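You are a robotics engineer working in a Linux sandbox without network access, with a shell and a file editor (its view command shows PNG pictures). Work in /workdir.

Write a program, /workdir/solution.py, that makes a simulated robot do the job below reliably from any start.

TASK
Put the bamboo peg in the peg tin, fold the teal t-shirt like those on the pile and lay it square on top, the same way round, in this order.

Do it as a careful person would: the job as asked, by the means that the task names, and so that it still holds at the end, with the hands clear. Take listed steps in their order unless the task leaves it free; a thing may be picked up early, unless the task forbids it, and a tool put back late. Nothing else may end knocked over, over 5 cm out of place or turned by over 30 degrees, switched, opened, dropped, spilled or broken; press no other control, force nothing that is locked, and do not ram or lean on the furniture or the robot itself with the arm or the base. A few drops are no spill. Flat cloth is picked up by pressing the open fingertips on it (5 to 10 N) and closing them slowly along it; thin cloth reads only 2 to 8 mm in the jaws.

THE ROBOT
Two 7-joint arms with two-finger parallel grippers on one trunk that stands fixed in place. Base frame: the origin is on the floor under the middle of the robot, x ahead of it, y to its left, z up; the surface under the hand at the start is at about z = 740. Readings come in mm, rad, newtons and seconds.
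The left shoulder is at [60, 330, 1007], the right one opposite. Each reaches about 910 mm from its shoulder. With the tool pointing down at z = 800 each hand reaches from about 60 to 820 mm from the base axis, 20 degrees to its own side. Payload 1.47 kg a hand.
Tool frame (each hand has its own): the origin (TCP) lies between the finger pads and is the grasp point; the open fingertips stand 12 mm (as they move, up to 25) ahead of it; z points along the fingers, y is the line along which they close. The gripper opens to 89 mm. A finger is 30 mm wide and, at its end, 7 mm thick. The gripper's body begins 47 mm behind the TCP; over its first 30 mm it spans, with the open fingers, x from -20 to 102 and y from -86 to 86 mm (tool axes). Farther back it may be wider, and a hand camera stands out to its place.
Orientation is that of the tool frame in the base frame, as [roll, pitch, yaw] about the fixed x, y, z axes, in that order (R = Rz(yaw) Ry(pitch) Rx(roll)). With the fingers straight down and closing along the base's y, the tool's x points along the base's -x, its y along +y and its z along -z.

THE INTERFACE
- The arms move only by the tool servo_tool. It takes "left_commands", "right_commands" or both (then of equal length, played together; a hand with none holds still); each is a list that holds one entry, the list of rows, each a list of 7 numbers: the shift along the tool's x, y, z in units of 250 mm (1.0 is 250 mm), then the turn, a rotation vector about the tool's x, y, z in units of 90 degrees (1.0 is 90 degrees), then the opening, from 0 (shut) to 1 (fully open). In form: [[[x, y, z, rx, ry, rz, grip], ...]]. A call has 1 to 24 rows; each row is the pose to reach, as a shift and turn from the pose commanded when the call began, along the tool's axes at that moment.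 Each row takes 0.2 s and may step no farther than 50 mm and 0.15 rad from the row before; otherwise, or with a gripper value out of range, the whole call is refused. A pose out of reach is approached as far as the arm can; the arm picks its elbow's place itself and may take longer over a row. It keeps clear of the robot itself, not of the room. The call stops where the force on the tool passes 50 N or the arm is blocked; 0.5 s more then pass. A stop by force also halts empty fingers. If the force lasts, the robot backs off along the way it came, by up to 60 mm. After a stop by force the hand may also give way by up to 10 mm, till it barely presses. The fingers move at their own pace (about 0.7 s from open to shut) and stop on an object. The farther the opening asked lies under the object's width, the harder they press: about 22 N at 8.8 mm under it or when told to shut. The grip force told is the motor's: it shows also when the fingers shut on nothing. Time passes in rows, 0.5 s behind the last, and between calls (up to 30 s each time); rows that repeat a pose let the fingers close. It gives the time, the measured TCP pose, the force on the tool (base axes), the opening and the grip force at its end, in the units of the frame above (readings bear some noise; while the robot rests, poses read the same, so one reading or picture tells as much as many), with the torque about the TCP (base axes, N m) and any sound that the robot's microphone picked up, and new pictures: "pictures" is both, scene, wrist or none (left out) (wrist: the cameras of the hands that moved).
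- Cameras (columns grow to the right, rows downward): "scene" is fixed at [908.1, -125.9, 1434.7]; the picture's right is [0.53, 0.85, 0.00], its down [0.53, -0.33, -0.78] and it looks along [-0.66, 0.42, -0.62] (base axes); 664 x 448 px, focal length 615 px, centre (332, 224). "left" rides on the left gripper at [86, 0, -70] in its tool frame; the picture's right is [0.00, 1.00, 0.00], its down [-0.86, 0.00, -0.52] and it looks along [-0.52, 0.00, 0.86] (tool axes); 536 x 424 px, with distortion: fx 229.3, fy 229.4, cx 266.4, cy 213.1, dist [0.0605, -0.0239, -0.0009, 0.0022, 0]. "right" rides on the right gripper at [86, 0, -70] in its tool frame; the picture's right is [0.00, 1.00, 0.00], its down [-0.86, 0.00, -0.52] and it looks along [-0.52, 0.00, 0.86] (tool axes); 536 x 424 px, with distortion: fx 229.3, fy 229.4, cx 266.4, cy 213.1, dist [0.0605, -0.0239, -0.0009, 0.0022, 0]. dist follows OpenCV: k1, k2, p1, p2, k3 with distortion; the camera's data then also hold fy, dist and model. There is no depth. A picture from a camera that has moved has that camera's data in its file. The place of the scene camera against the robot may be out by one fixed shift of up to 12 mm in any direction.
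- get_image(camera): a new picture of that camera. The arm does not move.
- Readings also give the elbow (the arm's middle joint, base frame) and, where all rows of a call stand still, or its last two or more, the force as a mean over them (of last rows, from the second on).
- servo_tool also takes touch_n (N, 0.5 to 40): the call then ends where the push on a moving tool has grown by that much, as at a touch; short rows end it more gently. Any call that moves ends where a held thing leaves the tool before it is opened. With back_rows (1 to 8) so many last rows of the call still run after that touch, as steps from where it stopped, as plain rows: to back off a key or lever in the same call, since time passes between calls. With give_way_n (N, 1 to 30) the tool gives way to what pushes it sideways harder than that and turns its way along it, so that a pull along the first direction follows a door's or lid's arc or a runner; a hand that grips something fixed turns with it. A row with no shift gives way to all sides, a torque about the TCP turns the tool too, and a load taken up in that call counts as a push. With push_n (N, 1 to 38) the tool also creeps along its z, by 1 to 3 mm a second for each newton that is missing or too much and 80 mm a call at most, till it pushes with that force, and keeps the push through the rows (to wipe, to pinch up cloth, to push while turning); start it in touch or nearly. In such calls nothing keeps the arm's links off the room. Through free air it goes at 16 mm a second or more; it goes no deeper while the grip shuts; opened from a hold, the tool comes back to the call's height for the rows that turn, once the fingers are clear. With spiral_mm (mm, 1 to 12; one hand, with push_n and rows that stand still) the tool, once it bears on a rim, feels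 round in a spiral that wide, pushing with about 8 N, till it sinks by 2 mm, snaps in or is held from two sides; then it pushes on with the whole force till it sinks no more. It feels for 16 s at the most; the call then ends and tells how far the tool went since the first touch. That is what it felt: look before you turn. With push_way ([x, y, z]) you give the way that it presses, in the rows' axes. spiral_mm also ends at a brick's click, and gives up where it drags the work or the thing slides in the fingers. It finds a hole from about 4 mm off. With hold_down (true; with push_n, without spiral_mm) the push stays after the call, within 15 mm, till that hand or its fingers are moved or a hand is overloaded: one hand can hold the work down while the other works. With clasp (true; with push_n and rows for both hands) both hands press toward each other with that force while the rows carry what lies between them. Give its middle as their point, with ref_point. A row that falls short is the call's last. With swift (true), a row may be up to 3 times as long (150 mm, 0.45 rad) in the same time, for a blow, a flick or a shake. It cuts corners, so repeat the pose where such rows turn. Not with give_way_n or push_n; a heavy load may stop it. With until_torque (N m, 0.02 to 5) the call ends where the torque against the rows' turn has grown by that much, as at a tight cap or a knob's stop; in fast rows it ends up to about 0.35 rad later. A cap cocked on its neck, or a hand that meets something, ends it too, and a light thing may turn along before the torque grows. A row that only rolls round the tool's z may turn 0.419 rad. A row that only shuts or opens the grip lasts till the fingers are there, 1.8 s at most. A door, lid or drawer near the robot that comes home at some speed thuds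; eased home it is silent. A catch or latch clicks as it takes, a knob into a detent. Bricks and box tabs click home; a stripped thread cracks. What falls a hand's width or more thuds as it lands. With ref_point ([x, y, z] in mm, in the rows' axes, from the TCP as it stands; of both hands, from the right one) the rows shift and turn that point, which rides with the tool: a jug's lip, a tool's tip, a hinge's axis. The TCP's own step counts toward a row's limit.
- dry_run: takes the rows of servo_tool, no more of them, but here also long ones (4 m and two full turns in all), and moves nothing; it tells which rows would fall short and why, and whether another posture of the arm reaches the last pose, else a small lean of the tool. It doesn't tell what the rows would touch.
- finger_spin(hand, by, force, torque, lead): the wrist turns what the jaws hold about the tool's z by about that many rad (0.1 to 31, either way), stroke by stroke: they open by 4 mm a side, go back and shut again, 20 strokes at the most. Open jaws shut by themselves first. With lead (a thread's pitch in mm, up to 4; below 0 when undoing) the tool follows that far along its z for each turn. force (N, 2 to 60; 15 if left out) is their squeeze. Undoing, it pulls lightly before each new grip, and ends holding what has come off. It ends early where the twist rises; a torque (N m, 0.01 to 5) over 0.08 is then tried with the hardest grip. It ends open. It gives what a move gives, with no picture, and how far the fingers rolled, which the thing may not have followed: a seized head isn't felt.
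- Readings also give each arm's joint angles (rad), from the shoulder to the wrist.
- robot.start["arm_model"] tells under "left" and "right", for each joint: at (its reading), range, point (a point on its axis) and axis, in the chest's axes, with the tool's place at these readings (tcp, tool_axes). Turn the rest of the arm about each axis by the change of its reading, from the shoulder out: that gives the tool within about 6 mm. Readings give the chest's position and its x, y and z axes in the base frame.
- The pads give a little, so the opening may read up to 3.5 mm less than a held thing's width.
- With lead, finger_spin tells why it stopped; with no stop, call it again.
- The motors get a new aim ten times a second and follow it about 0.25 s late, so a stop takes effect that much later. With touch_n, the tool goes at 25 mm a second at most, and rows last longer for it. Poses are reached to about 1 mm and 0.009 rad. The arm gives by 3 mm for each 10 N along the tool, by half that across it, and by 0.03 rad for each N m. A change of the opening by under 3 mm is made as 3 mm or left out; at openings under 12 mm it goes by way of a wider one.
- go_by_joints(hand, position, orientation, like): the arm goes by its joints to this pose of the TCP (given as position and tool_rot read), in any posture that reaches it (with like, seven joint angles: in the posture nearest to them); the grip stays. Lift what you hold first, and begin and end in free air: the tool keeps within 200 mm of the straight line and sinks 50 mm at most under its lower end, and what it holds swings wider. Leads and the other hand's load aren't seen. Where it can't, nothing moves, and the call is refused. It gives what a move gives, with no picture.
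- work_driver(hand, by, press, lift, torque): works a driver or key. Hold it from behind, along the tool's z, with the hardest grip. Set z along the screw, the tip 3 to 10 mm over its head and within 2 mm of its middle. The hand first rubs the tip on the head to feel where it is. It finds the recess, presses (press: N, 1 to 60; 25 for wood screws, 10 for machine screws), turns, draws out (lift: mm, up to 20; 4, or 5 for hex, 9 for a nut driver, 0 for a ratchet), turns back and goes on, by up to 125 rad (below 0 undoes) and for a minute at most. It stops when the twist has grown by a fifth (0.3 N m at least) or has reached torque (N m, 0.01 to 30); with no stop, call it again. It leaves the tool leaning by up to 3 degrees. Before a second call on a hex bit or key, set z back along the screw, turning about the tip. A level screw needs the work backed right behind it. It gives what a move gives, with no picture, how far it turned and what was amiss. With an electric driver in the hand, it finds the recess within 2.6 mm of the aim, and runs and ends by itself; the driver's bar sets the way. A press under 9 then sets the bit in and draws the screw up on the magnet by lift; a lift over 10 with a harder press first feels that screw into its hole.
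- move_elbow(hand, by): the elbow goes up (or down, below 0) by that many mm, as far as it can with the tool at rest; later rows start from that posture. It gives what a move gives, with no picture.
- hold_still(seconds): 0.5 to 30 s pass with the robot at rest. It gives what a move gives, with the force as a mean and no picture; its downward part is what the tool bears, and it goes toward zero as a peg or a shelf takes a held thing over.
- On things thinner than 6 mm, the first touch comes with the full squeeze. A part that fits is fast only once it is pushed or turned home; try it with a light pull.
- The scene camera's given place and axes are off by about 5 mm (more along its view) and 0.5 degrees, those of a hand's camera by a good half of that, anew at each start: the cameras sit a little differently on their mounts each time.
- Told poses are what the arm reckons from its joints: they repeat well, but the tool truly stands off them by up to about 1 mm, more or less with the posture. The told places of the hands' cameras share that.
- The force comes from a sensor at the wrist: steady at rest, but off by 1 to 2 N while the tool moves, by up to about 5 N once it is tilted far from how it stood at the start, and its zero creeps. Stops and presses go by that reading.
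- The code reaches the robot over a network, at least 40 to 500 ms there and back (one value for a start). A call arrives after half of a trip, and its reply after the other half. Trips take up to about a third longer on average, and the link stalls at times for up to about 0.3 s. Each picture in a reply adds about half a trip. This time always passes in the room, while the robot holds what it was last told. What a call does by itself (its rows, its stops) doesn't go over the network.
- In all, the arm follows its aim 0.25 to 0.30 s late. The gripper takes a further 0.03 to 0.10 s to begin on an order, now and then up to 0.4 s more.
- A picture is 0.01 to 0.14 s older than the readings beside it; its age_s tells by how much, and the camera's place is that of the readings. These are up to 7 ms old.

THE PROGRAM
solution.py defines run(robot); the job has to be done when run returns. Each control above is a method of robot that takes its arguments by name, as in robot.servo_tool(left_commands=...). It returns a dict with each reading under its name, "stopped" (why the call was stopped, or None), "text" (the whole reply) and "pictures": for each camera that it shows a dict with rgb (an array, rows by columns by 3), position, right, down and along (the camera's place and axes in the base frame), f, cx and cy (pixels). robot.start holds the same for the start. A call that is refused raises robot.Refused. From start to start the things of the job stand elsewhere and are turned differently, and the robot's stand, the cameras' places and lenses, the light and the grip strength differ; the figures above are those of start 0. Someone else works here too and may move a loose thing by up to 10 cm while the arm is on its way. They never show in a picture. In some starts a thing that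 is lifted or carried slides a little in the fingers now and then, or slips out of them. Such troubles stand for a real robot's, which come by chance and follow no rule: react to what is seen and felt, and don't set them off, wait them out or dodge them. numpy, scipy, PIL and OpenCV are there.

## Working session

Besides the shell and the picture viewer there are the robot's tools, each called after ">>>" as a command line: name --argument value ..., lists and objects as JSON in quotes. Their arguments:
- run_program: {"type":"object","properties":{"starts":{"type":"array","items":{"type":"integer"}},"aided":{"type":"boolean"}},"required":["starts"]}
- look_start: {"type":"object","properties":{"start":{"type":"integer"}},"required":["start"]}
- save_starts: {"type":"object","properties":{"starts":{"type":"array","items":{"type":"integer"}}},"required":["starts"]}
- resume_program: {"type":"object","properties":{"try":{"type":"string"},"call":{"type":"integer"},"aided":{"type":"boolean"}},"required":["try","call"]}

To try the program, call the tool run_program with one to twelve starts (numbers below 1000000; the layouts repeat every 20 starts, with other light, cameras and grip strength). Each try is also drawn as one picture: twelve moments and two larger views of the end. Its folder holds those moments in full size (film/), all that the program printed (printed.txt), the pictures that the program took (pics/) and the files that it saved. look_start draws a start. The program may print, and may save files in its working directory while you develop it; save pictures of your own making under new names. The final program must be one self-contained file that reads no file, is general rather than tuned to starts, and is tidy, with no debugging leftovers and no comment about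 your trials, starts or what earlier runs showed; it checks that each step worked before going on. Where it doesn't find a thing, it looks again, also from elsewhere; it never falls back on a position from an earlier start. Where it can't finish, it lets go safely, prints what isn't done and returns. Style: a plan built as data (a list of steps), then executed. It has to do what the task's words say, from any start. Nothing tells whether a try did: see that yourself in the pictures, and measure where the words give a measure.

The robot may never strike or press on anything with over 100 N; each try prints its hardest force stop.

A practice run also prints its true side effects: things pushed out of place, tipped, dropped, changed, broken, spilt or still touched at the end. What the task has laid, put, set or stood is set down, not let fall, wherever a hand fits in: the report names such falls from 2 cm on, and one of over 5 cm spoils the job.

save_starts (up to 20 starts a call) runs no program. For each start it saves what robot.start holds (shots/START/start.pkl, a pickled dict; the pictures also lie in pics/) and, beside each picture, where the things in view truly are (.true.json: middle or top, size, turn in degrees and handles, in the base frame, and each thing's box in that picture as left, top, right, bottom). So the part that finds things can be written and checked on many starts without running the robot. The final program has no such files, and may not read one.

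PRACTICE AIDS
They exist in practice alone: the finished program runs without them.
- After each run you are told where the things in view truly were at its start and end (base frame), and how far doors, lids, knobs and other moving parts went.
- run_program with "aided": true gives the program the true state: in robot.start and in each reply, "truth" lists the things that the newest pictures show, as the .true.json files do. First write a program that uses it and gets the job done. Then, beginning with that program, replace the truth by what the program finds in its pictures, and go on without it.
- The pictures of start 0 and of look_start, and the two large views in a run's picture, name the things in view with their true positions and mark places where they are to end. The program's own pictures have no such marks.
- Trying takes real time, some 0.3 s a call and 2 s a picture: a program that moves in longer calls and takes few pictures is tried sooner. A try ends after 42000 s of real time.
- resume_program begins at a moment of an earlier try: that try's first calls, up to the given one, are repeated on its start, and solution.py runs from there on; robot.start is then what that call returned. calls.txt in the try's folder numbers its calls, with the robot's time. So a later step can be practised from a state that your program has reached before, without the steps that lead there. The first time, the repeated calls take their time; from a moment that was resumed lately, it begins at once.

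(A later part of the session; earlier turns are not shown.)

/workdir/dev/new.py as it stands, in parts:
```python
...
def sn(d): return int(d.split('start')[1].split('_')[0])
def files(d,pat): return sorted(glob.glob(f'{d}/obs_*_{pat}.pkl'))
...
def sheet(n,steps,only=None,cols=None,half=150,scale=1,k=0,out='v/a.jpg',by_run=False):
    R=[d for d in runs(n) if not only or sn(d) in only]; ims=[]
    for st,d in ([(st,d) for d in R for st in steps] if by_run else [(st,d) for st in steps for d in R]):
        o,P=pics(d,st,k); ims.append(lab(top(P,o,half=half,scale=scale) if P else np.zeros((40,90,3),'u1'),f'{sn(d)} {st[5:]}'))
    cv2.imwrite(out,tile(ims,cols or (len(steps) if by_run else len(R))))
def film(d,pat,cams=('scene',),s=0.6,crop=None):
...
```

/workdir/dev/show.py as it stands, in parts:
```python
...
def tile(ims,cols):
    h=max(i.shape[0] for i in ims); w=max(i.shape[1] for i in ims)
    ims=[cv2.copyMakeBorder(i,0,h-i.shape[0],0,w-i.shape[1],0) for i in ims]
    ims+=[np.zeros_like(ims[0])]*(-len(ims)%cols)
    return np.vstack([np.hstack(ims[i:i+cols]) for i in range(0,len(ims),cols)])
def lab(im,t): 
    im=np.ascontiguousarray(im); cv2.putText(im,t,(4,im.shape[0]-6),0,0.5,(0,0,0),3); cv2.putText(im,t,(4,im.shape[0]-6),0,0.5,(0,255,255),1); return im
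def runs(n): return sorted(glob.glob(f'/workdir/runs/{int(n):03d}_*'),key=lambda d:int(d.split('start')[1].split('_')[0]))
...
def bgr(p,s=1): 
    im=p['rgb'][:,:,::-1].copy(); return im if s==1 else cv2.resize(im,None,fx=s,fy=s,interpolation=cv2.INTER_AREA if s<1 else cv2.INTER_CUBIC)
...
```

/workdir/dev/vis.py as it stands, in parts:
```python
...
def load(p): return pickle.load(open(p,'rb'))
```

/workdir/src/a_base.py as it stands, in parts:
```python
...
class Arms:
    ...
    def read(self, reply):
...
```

View /workdir/v/a.jpg

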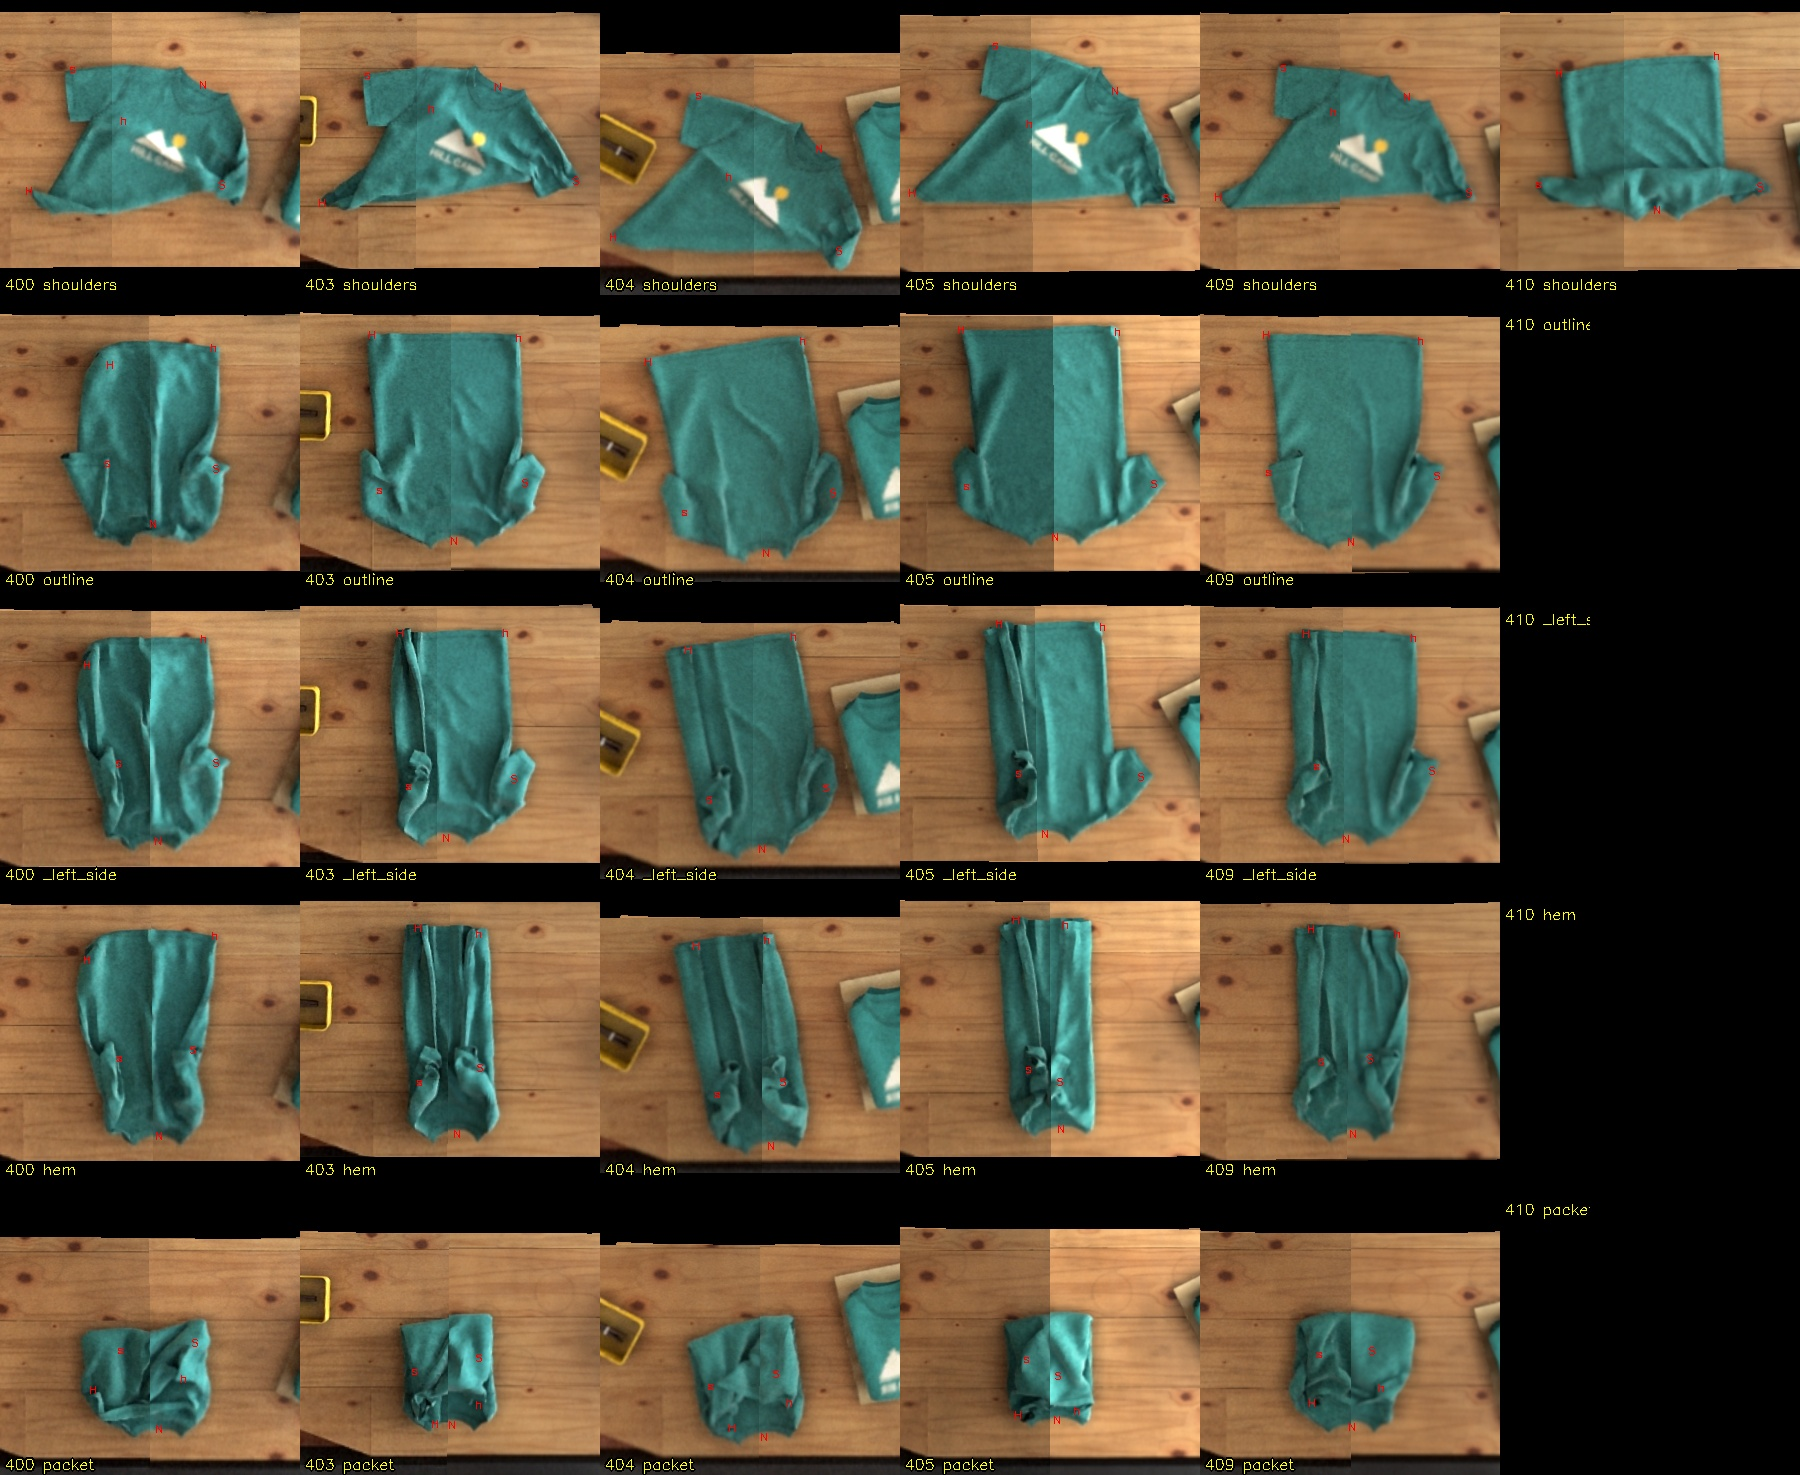

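View /workdir/v/b.jpg

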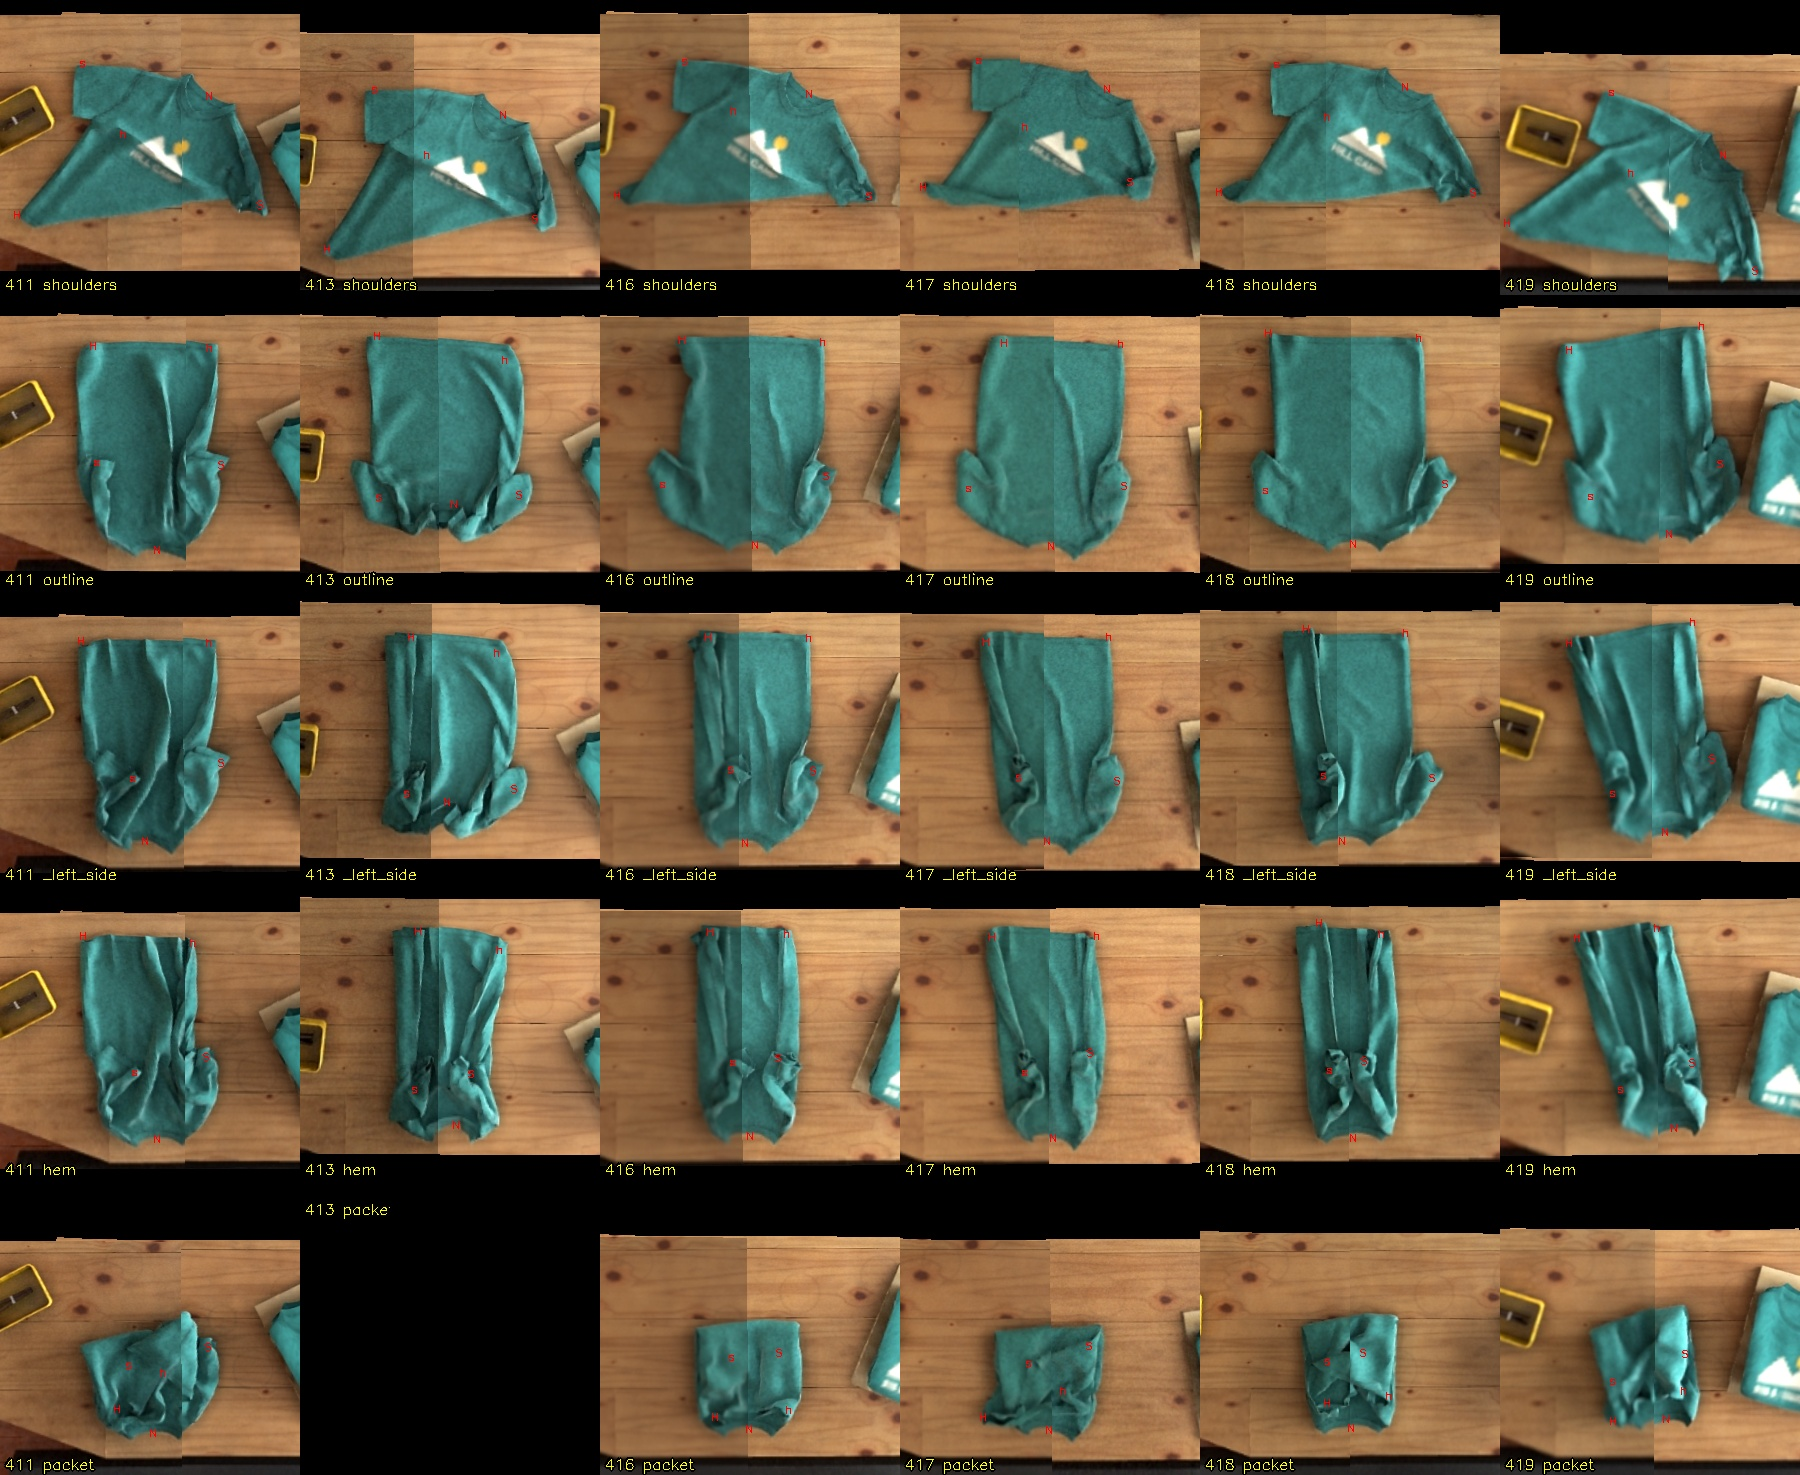

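```bash
cd /workdir; python3 -c "
exec(open('/workdir/dev/new.py').read())
ims=[]
for d in runs(15):
    F=files(d,'check_pile.right')
    if not F: continue
    o=load(F[-1]); im=bgr(o['pictures']['right'])[:300,60:480]
    ims.append(lab(im,str(sn(d))))
    F=files(d,'x.left')
    if F:
        o=load(F[-1]); im=bgr(o['pictures']['left'])[:300,60:480]; ims.append(lab(im,str(sn(d))+' side'))
cv2.imwrite('v/a.jpg',tile(ims,4))
"; grep -n "PRINT\|STOP\|!!" runs/015_start*/log.txt | cut -c1-260
```

```text
runs/015_start403/log.txt:27:21 [put_peg_in_tin.feel_down] t=43 wall=129 l:[502, 315, 771] F[-0.1, 0.0, 1.2] w15.9 j[ 0.1  2.4 -1.5] r:[469, -230, 1194] F[-0.2, 0.0, -0.1] w88.8 j[0.  1.5 0.2] STOP stopped in row 5 (left hand): the force on the tool changed by
runs/015_start404/log.txt:27:21 [put_peg_in_tin.feel_down] t=33 wall=106 l:[440, 380, 771] F[0.2, -0.1, 0.5] w15.5 j[0.1 2.6 1. ] r:[470, -230, 1194] F[0.1, 0.1, 0.0] w88.8 j[-0.1  1.5  0.2] STOP stopped in row 5 (left hand): the force on the tool changed by a
runs/015_start405/log.txt:27:21 [put_peg_in_tin.feel_down] t=30 wall=92 l:[524, 398, 772] F[0.3, 0.0, 0.3] w15.9 j[0.1 2.3 1.1] r:[470, -230, 1195] F[0.4, 0.3, 0.0] w88.8 j[-0.   1.5  0.2] STOP stopped in row 5 (left hand): the force on the tool changed by as 
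runs/015_start409/log.txt:27:21 [put_peg_in_tin.feel_down] t=31 wall=97 l:[488, 436, 772] F[0.3, -0.2, 0.2] w15.8 j[-0.1  2.4  0.6] r:[471, -229, 1195] F[0.0, 0.3, 0.0] w88.9 j[0.  1.5 0.2] STOP stopped in row 5 (left hand): the force on the tool changed by as
runs/015_start410/log.txt:27:21 [put_peg_in_tin.feel_down] t=32 wall=103 l:[445, 389, 771] F[-0.4, 0.0, 0.4] w16.0 j[-0.1  2.5  1.3] r:[470, -230, 1194] F[0.1, 0.0, -0.1] w88.8 j[-0.   1.5  0.2] STOP stopped in row 5 (left hand): the force on the tool changed 
runs/015_start410/log.txt:57:PRINT Could not find its shoulders: the shirt has not come open face up
runs/015_start410/log.txt:62:PRINT Not done: find its shoulders; lay it on its face; find its outline; fold the left side in; check that fold; fold the right side in; find its hem; fold it in half; find the packet; lay it on the pile; check the pile
runs/015_start411/log.txt:27:21 [put_peg_in_tin.feel_down] t=32 wall=101 l:[506, 450, 773] F[-0.2, -0.1, 0.0] w15.9 j[-0.1  2.3 -1.4] r:[470, -230, 1194] F[0.3, 0.3, 0.0] w88.7 j[0.  1.5 0.2] STOP stopped in row 5 (left hand): the force on the tool changed by 
runs/015_start413/log.txt:27:21 [put_peg_in_tin.feel_down] t=40 wall=117 l:[439, 272, 771] F[-0.3, 0.2, 1.0] w16.1 j[-0.2  2.6 -1.6] r:[470, -230, 1195] F[-0.1, 0.1, 0.0] w88.7 j[0.  1.5 0.2] STOP stopped in row 5 (left hand): the force on the tool changed by 
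runs/015_start413/log.txt:104:PRINT Could not fold it in half: it has slipped from the fingers
runs/015_start413/log.txt:108:81 [let_go.feel_down] t=219 wall=3496 l:[400, -38, 777] F[-0.3, 0.1, 2.3] w3.1 j[-0.4  2.1  0.4] r:[470, -229, 1195] F[-0.4, 0.5, 0.0] w88.7 j[-0.1  1.5  0.3] STOP stopped in row 6 (left hand): the force on the tool changed by as 
runs/015_start413/log.txt:112:PRINT Not done: fold it in half; find the packet; lay it on the pile; check the pile
runs/015_start416/log.txt:27:21 [put_peg_in_tin.feel_down] t=32 wall=101 l:[487, 414, 771] F[0.3, 0.0, 0.3] w15.9 j[0.1 2.4 1.3] r:[470, -230, 1194] F[-0.1, 0.0, -0.2] w88.8 j[0.  1.5 0.2] STOP stopped in row 5 (left hand): the force on the tool changed by as 
runs/015_start417/log.txt:27:21 [put_peg_in_tin.feel_down] t=30 wall=100 l:[450, 377, 771] F[-0.1, -0.3, 0.2] w16.0 j[0.  2.5 0.1] r:[471, -230, 1194] F[0.3, 0.1, 0.2] w89.0 j[0.  1.5 0.2] STOP stopped in row 5 (left hand): the force on the tool changed by as 
runs/015_start418/log.txt:27:21 [put_peg_in_tin.feel_down] t=32 wall=103 l:[472, 378, 772] F[0.0, 0.3, 0.5] w15.7 j[0.1 2.5 1.4] r:[470, -230, 1195] F[0.0, -0.4, -0.5] w88.7 j[-0.   1.5  0.2] STOP stopped in row 5 (left hand): the force on the tool changed by 
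runs/015_start419/log.txt:27:21 [put_peg_in_tin.feel_down] t=37 wall=119 l:[471, 363, 772] F[0.0, 0.1, 0.6] w15.6 j[-0.   2.5  1.2] r:[470, -230, 1194] F[-0.1, 0.0, -0.2] w88.8 j[-0.   1.5  0.2] STOP stopped in row 5 (left hand): the force on the tool changed 
```

View /workdir/v/a.jpg

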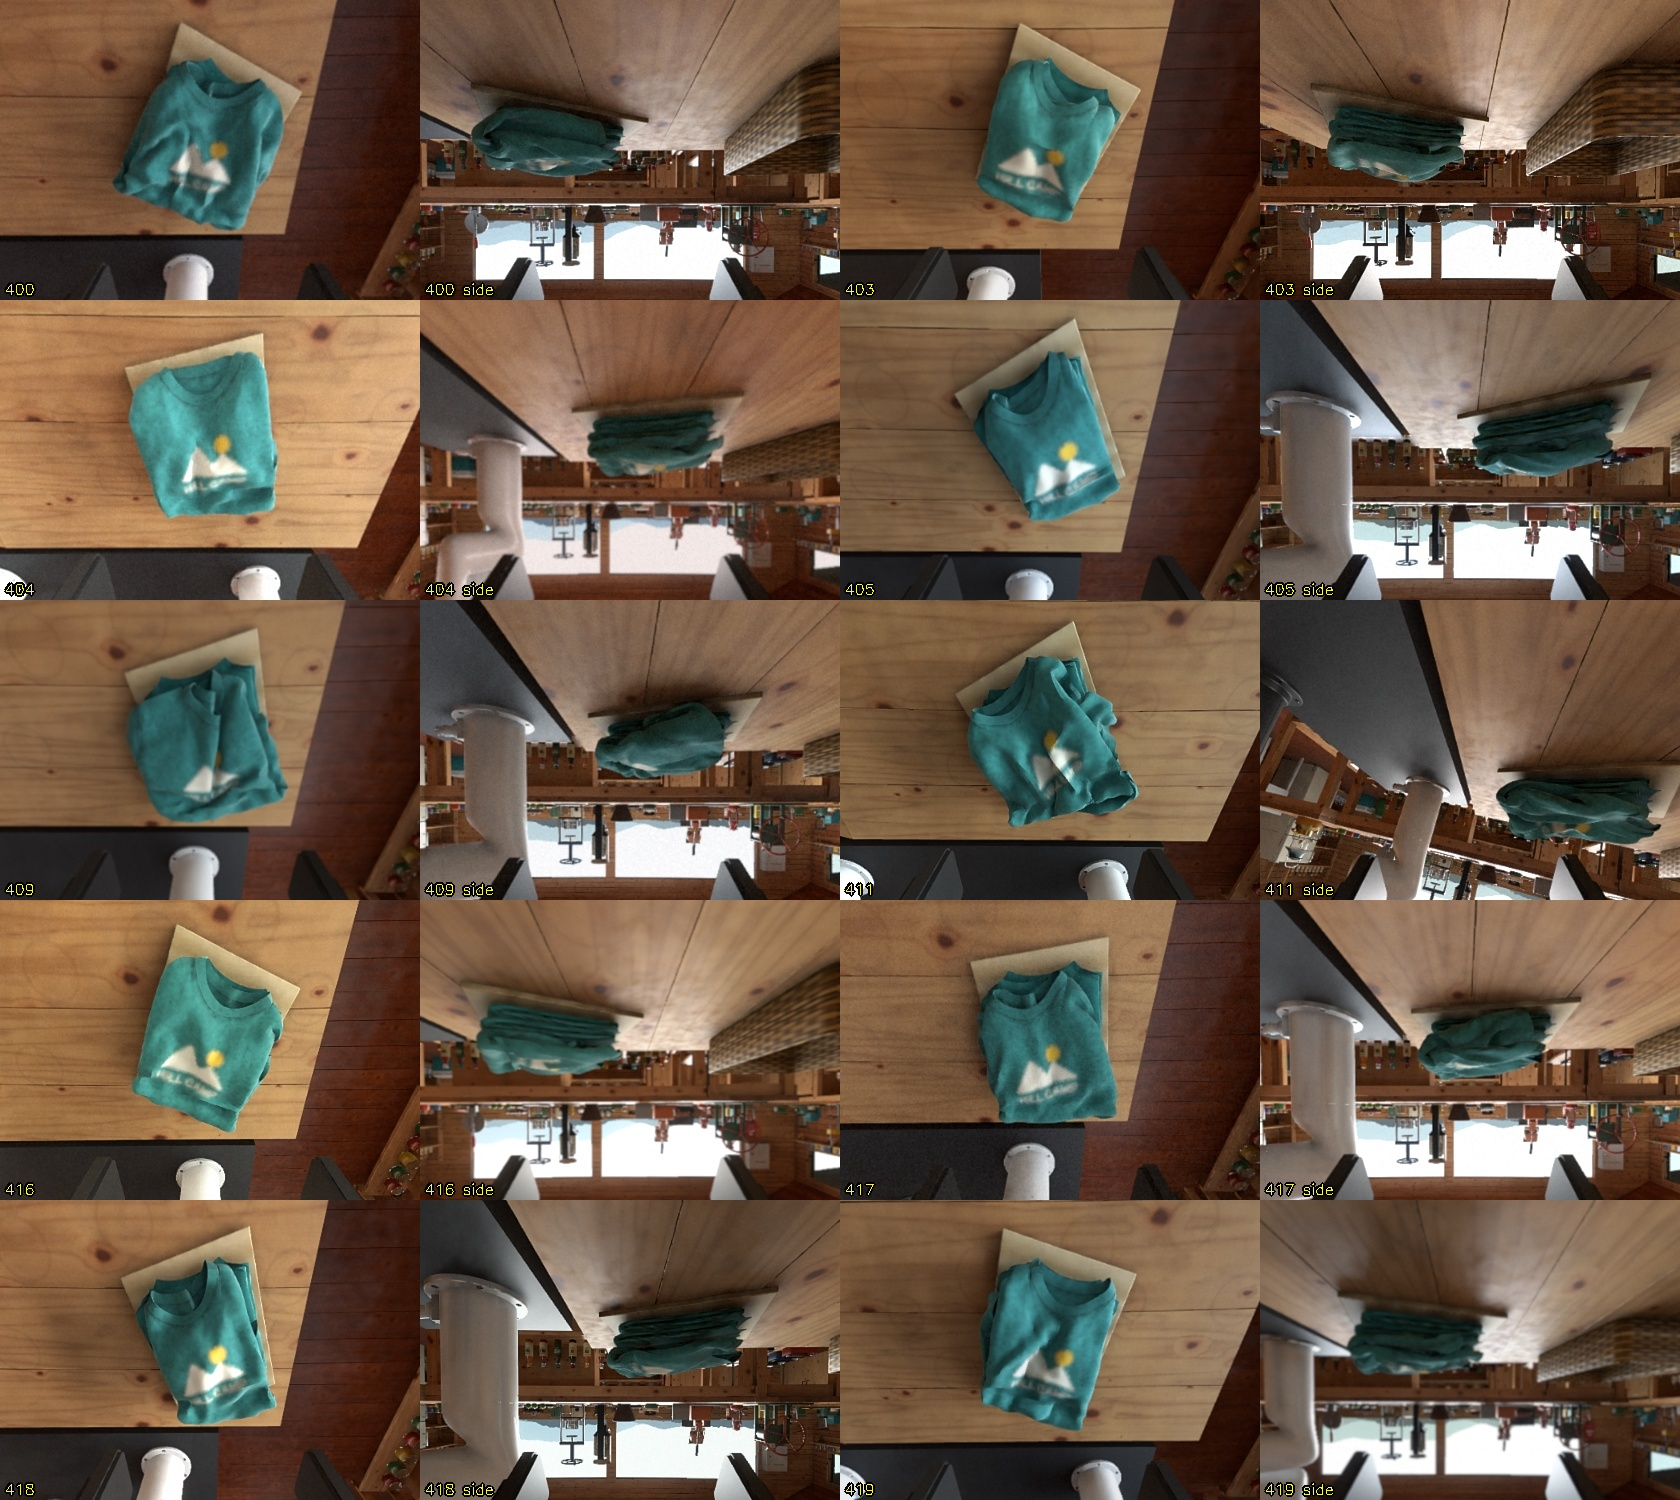

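```bash
cd /workdir; python3 -c "
exec(open('/workdir/dev/new.py').read())
sheet(15,['find_outline','check_left_side','find_hem','find_packet'],only=[405,418,403],out='v/a.jpg',by_run=True,scale=1.6,half=140)
"; grep -v "obs" runs/015_start405/log.txt | sed -n '28,200p' | cut -c1-230
```

```text
33 [lift_by_loose_end.pinch] t=58 wall=670 l:[351, 295, 1021] F[0.3, -0.4, -0.6] w71.8 j[-0.4  2.5  0.6] r:[450, 18, 767] F[0.0, 0.3, 3.8] w5.2 j[0.2 2.  2.5] 
34 [lift_by_loose_end.carry] t=64 wall=786 l:[351, 295, 1021] F[0.3, -0.5, -0.5] w71.8 j[-0.4  2.5  0.6] r:[430, -23, 1333] F[-0.1, 0.1, -1.0] w4.8 j[ 0.1  1.2 -0.2] 
35 [lift_by_loose_end.carry] t=67 wall=861 l:[350, 295, 1022] F[0.2, -0.5, -0.4] w71.8 j[-0.4  2.5  0.6] r:[430, -34, 1474] F[-0.1, -0.6, -0.7] w4.8 j[-0.   1.4 -1.2] 
36 [catch_hanging_corner.move] t=68 wall=882 l:[335, 254, 1021] F[0.6, -0.6, -0.1] w71.8 j[-0.3  2.6  0.6] r:[430, -34, 1474] F[-0.3, -0.2, -0.6] w4.8 j[-0.   1.4 -1.2] 
38 [catch_hanging_corner.move] t=71 wall=938 l:[524, 256, 1021] F[0.2, -0.6, -0.6] w71.8 j[-0.2  2.   0.8] r:[430, -34, 1474] F[-0.2, -0.3, -0.6] w4.8 j[-0.   1.4 -1.2] 
40 [catch_hanging_corner.move] t=72 wall=986 l:[431, 253, 1023] F[0.4, -0.6, -0.5] w71.8 j[-0.3  2.3  0.7] r:[430, -34, 1474] F[-0.1, -0.4, -0.4] w4.8 j[-0.   1.4 -1.2] 
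      find_hanging_corner [398.3  35.3 982.5]
42 [catch_hanging_corner.move] t=77 wall=1095 l:[400, 43, 998] F[0.3, -0.4, -0.7] w2.2 j[0.1 2.6 0.8] r:[430, -34, 1474] F[-0.3, -0.4, -0.3] w4.8 j[-0.   1.4 -1.2] 
      spot [370.  50.   0.] tin 125.0 board 23.0
43 [spread_along_diagonal.carry] t=82 wall=1250 l:[370, 287, 786] F[0.3, -2.5, -0.2] w2.2 j[0.1 2.8 1.6] r:[371, -191, 787] F[0.5, 2.4, 0.2] w4.8 j[-0.   2.7 -1.3] 
44 [spread_along_diagonal.release] t=85 wall=1293 l:[371, 302, 867] F[0.1, 0.0, 0.0] w40.3 j[0.1 2.7 1.6] r:[372, -205, 866] F[0.1, 0.2, -0.2] w40.0 j[-0.   2.7 -1.3] 
45 [find_shoulders.look] t=89 wall=1301 l:[524, 200, 1214] F[0.2, -0.1, -0.2] w88.8 j[0.1 1.1 0.3] r:[525, -99, 1215] F[0.0, 0.0, -0.2] w88.8 j[0.2 0.8 0.5] 
      collar [ 566.1 -122.5  140.7]
      spot [235.  12.   0.] tin 139.0 board 62.0
48 [lay_face_down.pinch] t=94 wall=1314 l:[625, 15, 826] F[0.3, -0.1, 0.5] w39.6 j[0.  1.4 1.4] r:[438, -199, 825] F[0.1, -0.3, -0.4] w40.3 j[0.1 2.5 2.4] 
49 [lay_face_down.feel_down] t=97 wall=1344 l:[621, 15, 770] F[0.1, -0.1, 0.2] w39.6 j[0.  1.4 1.4] r:[438, -199, 770] F[0.5, 0.1, 0.4] w40.3 j[0.1 2.5 2.4] 
50 [lay_face_down.pinch] t=100 wall=1441 l:[609, 25, 767] F[1.3, -0.9, 4.5] w3.3 j[0.  1.5 1.4] r:[426, -186, 768] F[1.6, -1.6, 7.4] w3.7 j[0.1 2.5 2.5] 
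51 [lay_face_down.carry] t=104 wall=1582 l:[733, 153, 1178] F[0.1, -0.1, -0.2] w3.0 j[-0.   1.2  1.6] r:[731, -128, 1175] F[0.4, -0.3, -0.4] w3.0 j[0.2 1.2 1.7] 
52 [lay_face_down.carry] t=108 wall=1690 l:[298, 151, 774] F[0.5, -0.1, 0.4] w3.0 j[0.2 2.9 2. ] r:[298, -130, 774] F[0.6, 0.1, 0.5] w3.0 j[0.4 2.9 2.1] 
53 [lay_face_down.release] t=111 wall=1715 l:[252, 77, 854] F[0.1, -0.1, -0.1] w35.9 j[0.3 2.8 2.2] r:[250, -56, 854] F[0.4, -0.1, 0.2] w35.9 j[0.5 2.8 2.2] 
54 [find_outline.look] t=114 wall=1719 l:[510, 162, 1215] F[0.3, 0.1, -0.1] w88.4 j[-0.3  1.1  0.3] r:[510, -137, 1215] F[0.2, 0.1, -0.1] w88.4 j[-0.1  1.1  0.4] 
      collar [245.1   8.5   1.6]
      edges s 7.0 437.0 right [-135 -135 -133] left [162 166 170]
57 [fold_left_side.pinch] t=119 wall=1729 l:[648, 185, 825] F[0.2, -0.3, 0.2] w40.0 j[-0.3  1.6  0.2] r:[336, 192, 828] F[0.0, 0.1, 0.1] w40.3 j[0.2 2.  0.4] 
58 [fold_left_side.feel_down] t=122 wall=1745 l:[648, 186, 770] F[0.1, -0.2, 0.1] w40.0 j[-0.2  1.6  0.2] r:[338, 193, 771] F[0.1, -0.4, 0.7] w40.3 j[0.1 2.  0.5] 
59 [fold_left_side.pinch] t=125 wall=1803 l:[652, 167, 768] F[-0.2, 1.3, 4.4] w3.7 j[-0.3  1.6  0.2] r:[352, 183, 771] F[-0.4, 0.8, 5.2] w4.4 j[0.1 2.  0.4] 
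60 [fold_left_side.carry] t=130 wall=1962 l:[653, 89, 772] F[-0.2, -0.2, 1.5] w3.3 j[-0.4  1.2  0.6] r:[366, 31, 775] F[0.1, -0.5, 2.4] w4.1 j[0.3 2.4 0.6] 
61 [fold_left_side.release] t=133 wall=2022 l:[654, 77, 852] F[0.1, -0.1, 0.1] w35.1 j[-0.4  1.1  0.6] r:[366, 20, 853] F[0.1, 0.0, 0.1] w35.1 j[0.2 2.4 0.9] 
62 [check_left_side.look] t=136 wall=2028 l:[518, 171, 1215] F[0.2, 0.2, 0.3] w88.8 j[-0.4  1.1  0.3] r:[520, -128, 1215] F[0.1, 0.2, -0.1] w88.8 j[0.1 1.  0.4] 
      edges s -7.0 433.0 right [-188 -227 -205 -154 -147 -147 -148 -148] left [82 81 80 84 87 87 88 89]
65 [fold_right_side.pinch] t=140 wall=2038 l:[362, -203, 828] F[0.1, 0.0, 0.3] w40.0 j[-0.1  1.9  0.4] r:[650, -106, 826] F[0.5, 0.1, 0.3] w39.6 j[0.  1.5 0.3] 
66 [fold_right_side.feel_down] t=143 wall=2058 l:[362, -200, 772] F[0.1, 0.1, 0.1] w40.0 j[-0.1  1.9  0.4] r:[650, -107, 769] F[0.6, -0.3, 0.3] w39.6 j[0.  1.5 0.3] 
67 [fold_right_side.pinch] t=146 wall=2126 l:[374, -189, 770] F[-0.6, -1.3, 5.4] w4.1 j[-0.1  1.9  0.4] r:[651, -88, 768] F[0.5, -2.0, 5.1] w3.7 j[0.  1.5 0.3] 
68 [fold_right_side.carry] t=150 wall=2257 l:[365, 37, 778] F[-0.8, -0.6, 5.8] w3.3 j[-0.2  2.5  0.5] r:[643, -33, 773] F[0.4, 0.2, 1.6] w3.7 j[-0.2  1.1  0.7] 
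69 [fold_right_side.release] t=153 wall=2335 l:[365, 49, 856] F[0.0, -0.1, -0.2] w35.1 j[-0.2  2.6  0.9] r:[641, -23, 851] F[0.8, -0.1, 0.1] w35.5 j[-0.2  1.1  0.6] 
70 [find_hem.look] t=156 wall=2352 l:[521, 173, 1215] F[0.0, -0.1, 0.1] w88.4 j[-0.4  1.1  0.3] r:[520, -127, 1215] F[0.5, 0.0, 0.1] w88.4 j[-0.1  1.   0.4] 
      edges s -0.0 432.0 right [-77 -78 -81 -80 -81 -84 -89 -90] left [84 88 85 90 89 90 90 90]
73 [fold_in_half.pinch] t=161 wall=2365 l:[653, 94, 828] F[0.2, 0.0, 0.0] w44.8 j[-0.4  1.5  1.5] r:[661, -28, 830] F[0.6, -0.5, -0.1] w44.4 j[-0.2  1.3  1.6] 
74 [fold_in_half.feel_down] t=165 wall=2442 l:[654, 96, 772] F[0.1, 0.1, 0.7] w44.8 j[-0.4  1.5  1.4] r:[661, -28, 771] F[0.2, -0.4, 0.8] w44.4 j[-0.2  1.3  1.5] 
75 [fold_in_half.pinch] t=168 wall=2557 l:[636, 95, 770] F[1.9, 0.0, 5.1] w7.8 j[-0.4  1.6  1.4] r:[642, -29, 770] F[1.9, -0.3, 5.2] w4.8 j[-0.2  1.4  1.5] 
76 [fold_in_half.carry] t=171 wall=2643 l:[306, 78, 790] F[0.2, 0.2, -0.1] w7.0 j[-0.4  2.8  2.2] r:[314, -46, 788] F[0.1, -0.3, 0.0] w4.4 j[-0.1  2.7  2. ] 
77 [fold_in_half.release] t=173 wall=2689 l:[278, 76, 870] F[0.2, -0.2, -0.1] w35.1 j[-0.3  2.8  2.4] r:[287, -47, 868] F[0.7, -0.2, -0.4] w35.5 j[-0.1  2.7  2.2] 
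78 [find_packet.look] t=176 wall=2695 l:[454, 172, 1215] F[0.1, 0.0, -0.1] w88.8 j[-0.9  1.4  0.4] r:[454, -129, 1214] F[0.7, -0.4, 0.0] w88.8 j[-0.5  1.3  0.5] 
79 [find_packet.joints] t=178 wall=2699 l:[454, 172, 1215] F[0.3, -0.1, 0.0] w88.8 j[-0.   1.4  0.4] r:[454, -128, 1213] F[0.3, -0.4, 0.2] w88.8 j[-0.5  1.3  0.5] 
82 [find_packet.look] t=181 wall=2705 l:[454, 172, 1215] F[0.2, 0.0, 0.1] w88.8 j[-0.   1.4  0.4] r:[468, -374, 1104] F[0.6, -0.2, -0.3] w88.8 j[-0.8  1.9  0.1] 
      find_pile [ 446.3 -376.8   25.4]
84 [lay_on_pile.pinch] t=185 wall=2713 l:[454, 82, 831] F[0.2, -0.2, 0.3] w52.9 j[0.1 2.2 1.8] r:[463, -34, 831] F[0.3, -0.6, 0.0] w52.9 j[-0.4  2.1  1.7] 
85 [lay_on_pile.feel_down] t=188 wall=2758 l:[455, 84, 776] F[0.2, -0.2, 0.9] w52.9 j[0.1 2.2 1.7] r:[462, -35, 775] F[0.4, -0.6, 0.4] w52.9 j[-0.4  2.1  1.6] 
86 [lay_on_pile.pinch] t=190 wall=2865 l:[434, 81, 773] F[2.8, 0.0, 7.8] w7.0 j[0.1 2.3 1.8] r:[440, -35, 773] F[2.4, -1.0, 6.6] w8.1 j[-0.3  2.1  1.6] 
87 [lay_on_pile.carry] t=193 wall=2960 l:[300, 76, 1021] F[0.4, -0.3, -0.4] w6.3 j[0.2 2.4 2.1] r:[308, -44, 1021] F[0.1, -0.3, -0.6] w7.8 j[-0.3  2.3  2.3] 
88 [lay_on_pile.carry] t=197 wall=3135 l:[538, -259, 1020] F[0.6, -0.3, -0.3] w6.3 j[0.3 1.2 2.6] r:[594, -372, 1025] F[-0.1, -0.2, -0.2] w7.8 j[-1.   1.5  0.7] 
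89 [lay_on_pile.carry] t=201 wall=3304 l:[330, -363, 828] F[0.9, 0.4, 1.8] w6.3 j[0.  1.2 3. ] r:[380, -474, 828] F[0.6, -0.4, 1.0] w7.8 j[-1.3  2.7  0.5] 
90 [lay_on_pile.release] t=203 wall=3361 l:[308, -371, 904] F[-0.1, 0.3, -0.9] w44.4 j[0.  1.2 3. ] r:[360, -485, 909] F[0.5, -0.8, -0.2] w44.4 j[-1.   2.6  0.6] 
91 [check_pile.look] t=206 wall=3370 l:[472, 200, 1106] F[0.3, -0.3, 0.5] w88.4 j[-0.2  1.8  0.3] r:[466, -377, 1105] F[0.3, -0.8, 0.4] w88.8 j[-0.7  1.9  0.1] 
94 [x.move] t=210 wall=3381 l:[302, -48, 941] F[0.4, -0.3, -0.4] w88.4 j[-0.1  2.7  0.9] r:[446, -437, 1174] F[0.3, -0.8, 0.0] w88.8 j[-0.8  1.6 -0.1] 
```

View /workdir/v/a.jpg

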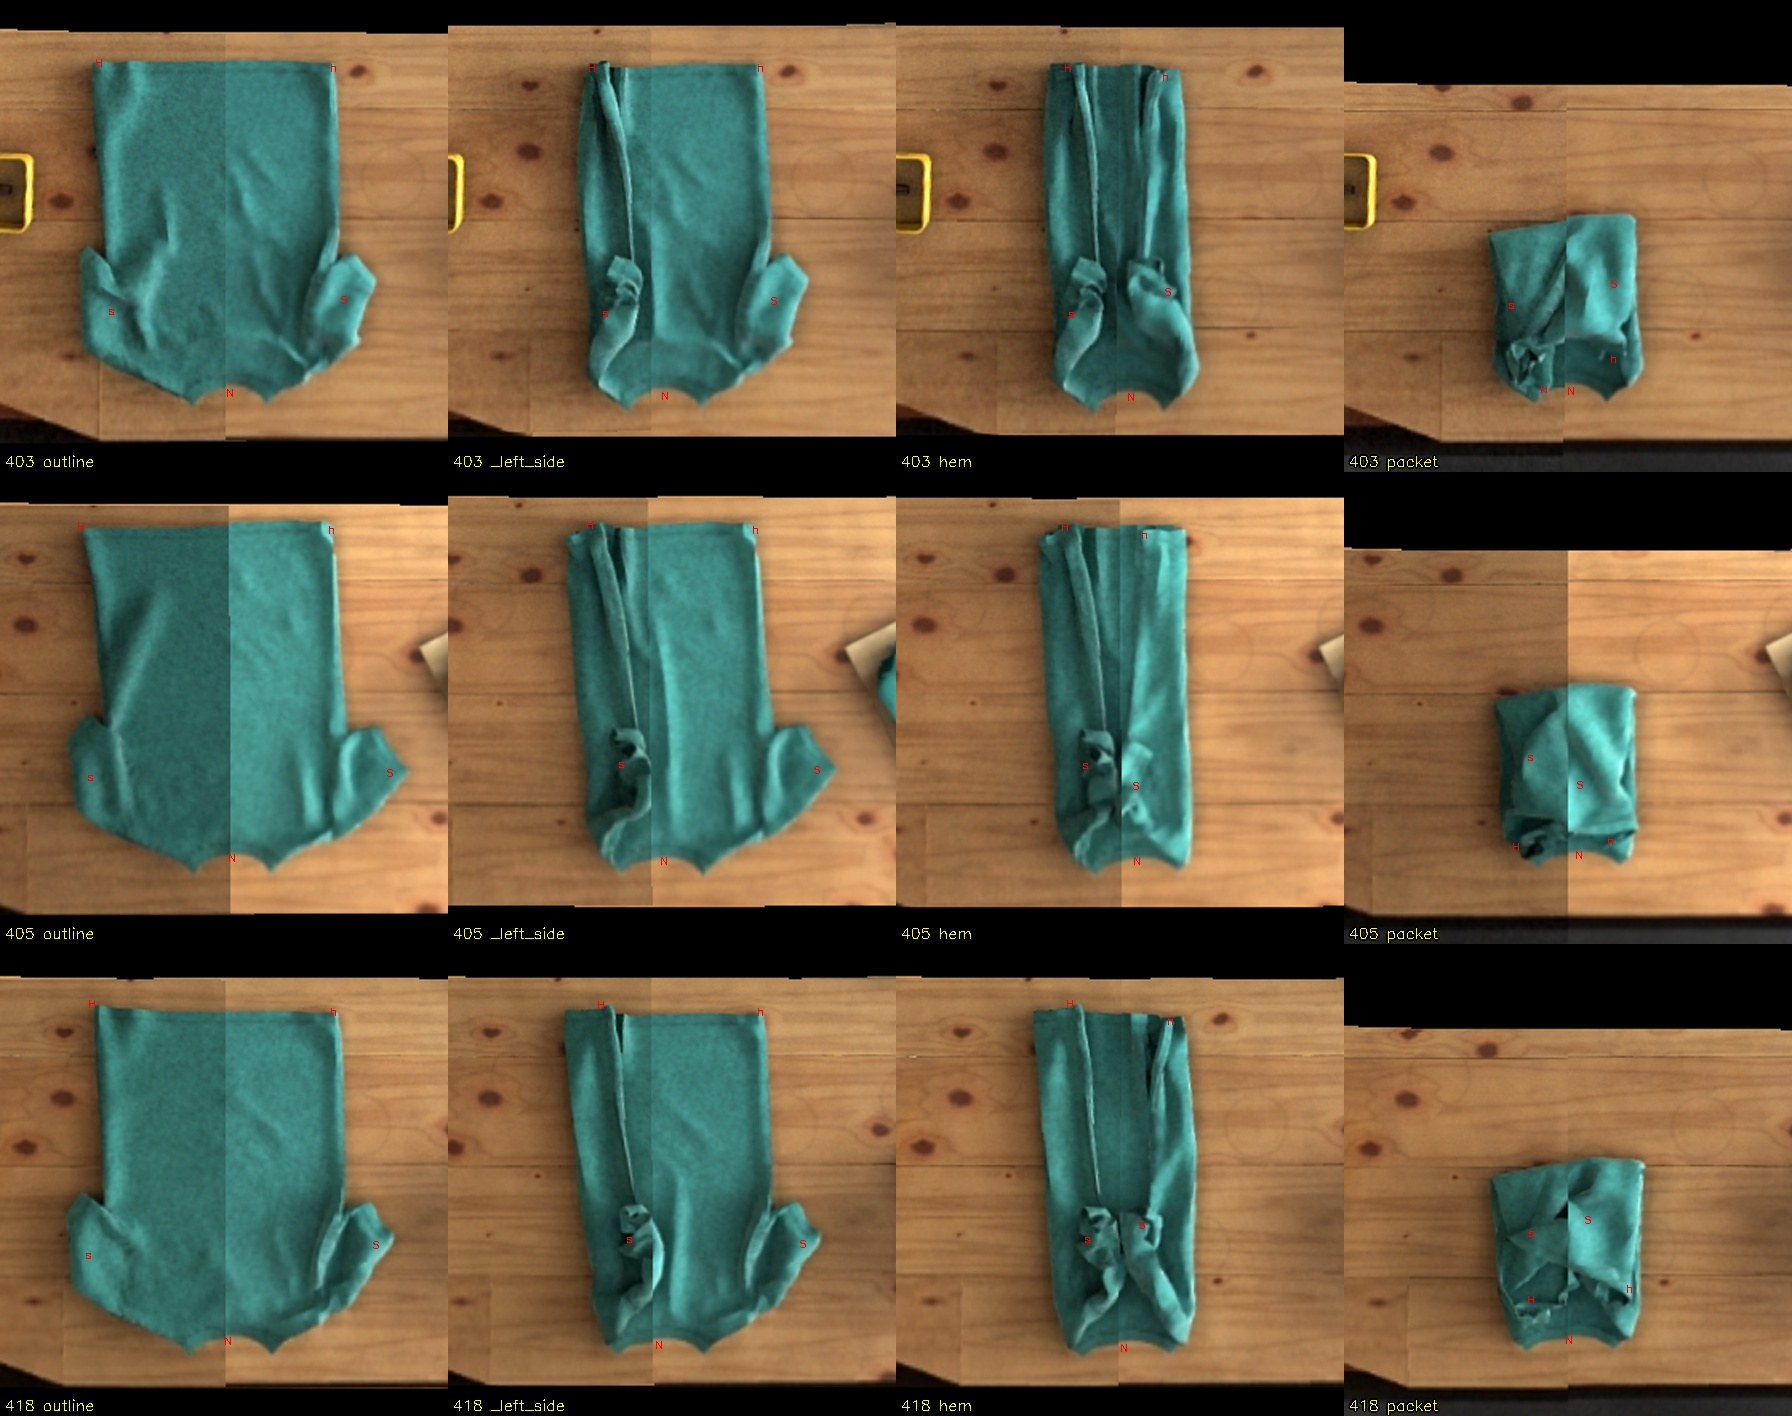

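```bash
cd /workdir; python3 -c "
exec(open('/workdir/dev/new.py').read())
ims=[]
for d in runs(15):
    if sn(d) in (405,418):
        for pat in ('fold_in_half.pinch','fold_in_half.carry','lay_on_pile.pinch','lay_on_pile.carry'):
            ims+=film(d,pat,('scene',),s=1.0,crop=(120,448,40,500))
cv2.imwrite('v/a.jpg',tile(ims,4))
ims=[]
for d in runs(15):
    if sn(d) in (405,418):
        for pat in ('fold_in_half.pinch','fold_in_half.carry','lay_on_pile.pinch','lay_on_pile.carry'):
            ims+=film(d,pat,('left','right'),s=0.8,crop=(100,424,60,480))
cv2.imwrite('v/b.jpg',tile(ims,6))
"
```

```text
(no output)
```

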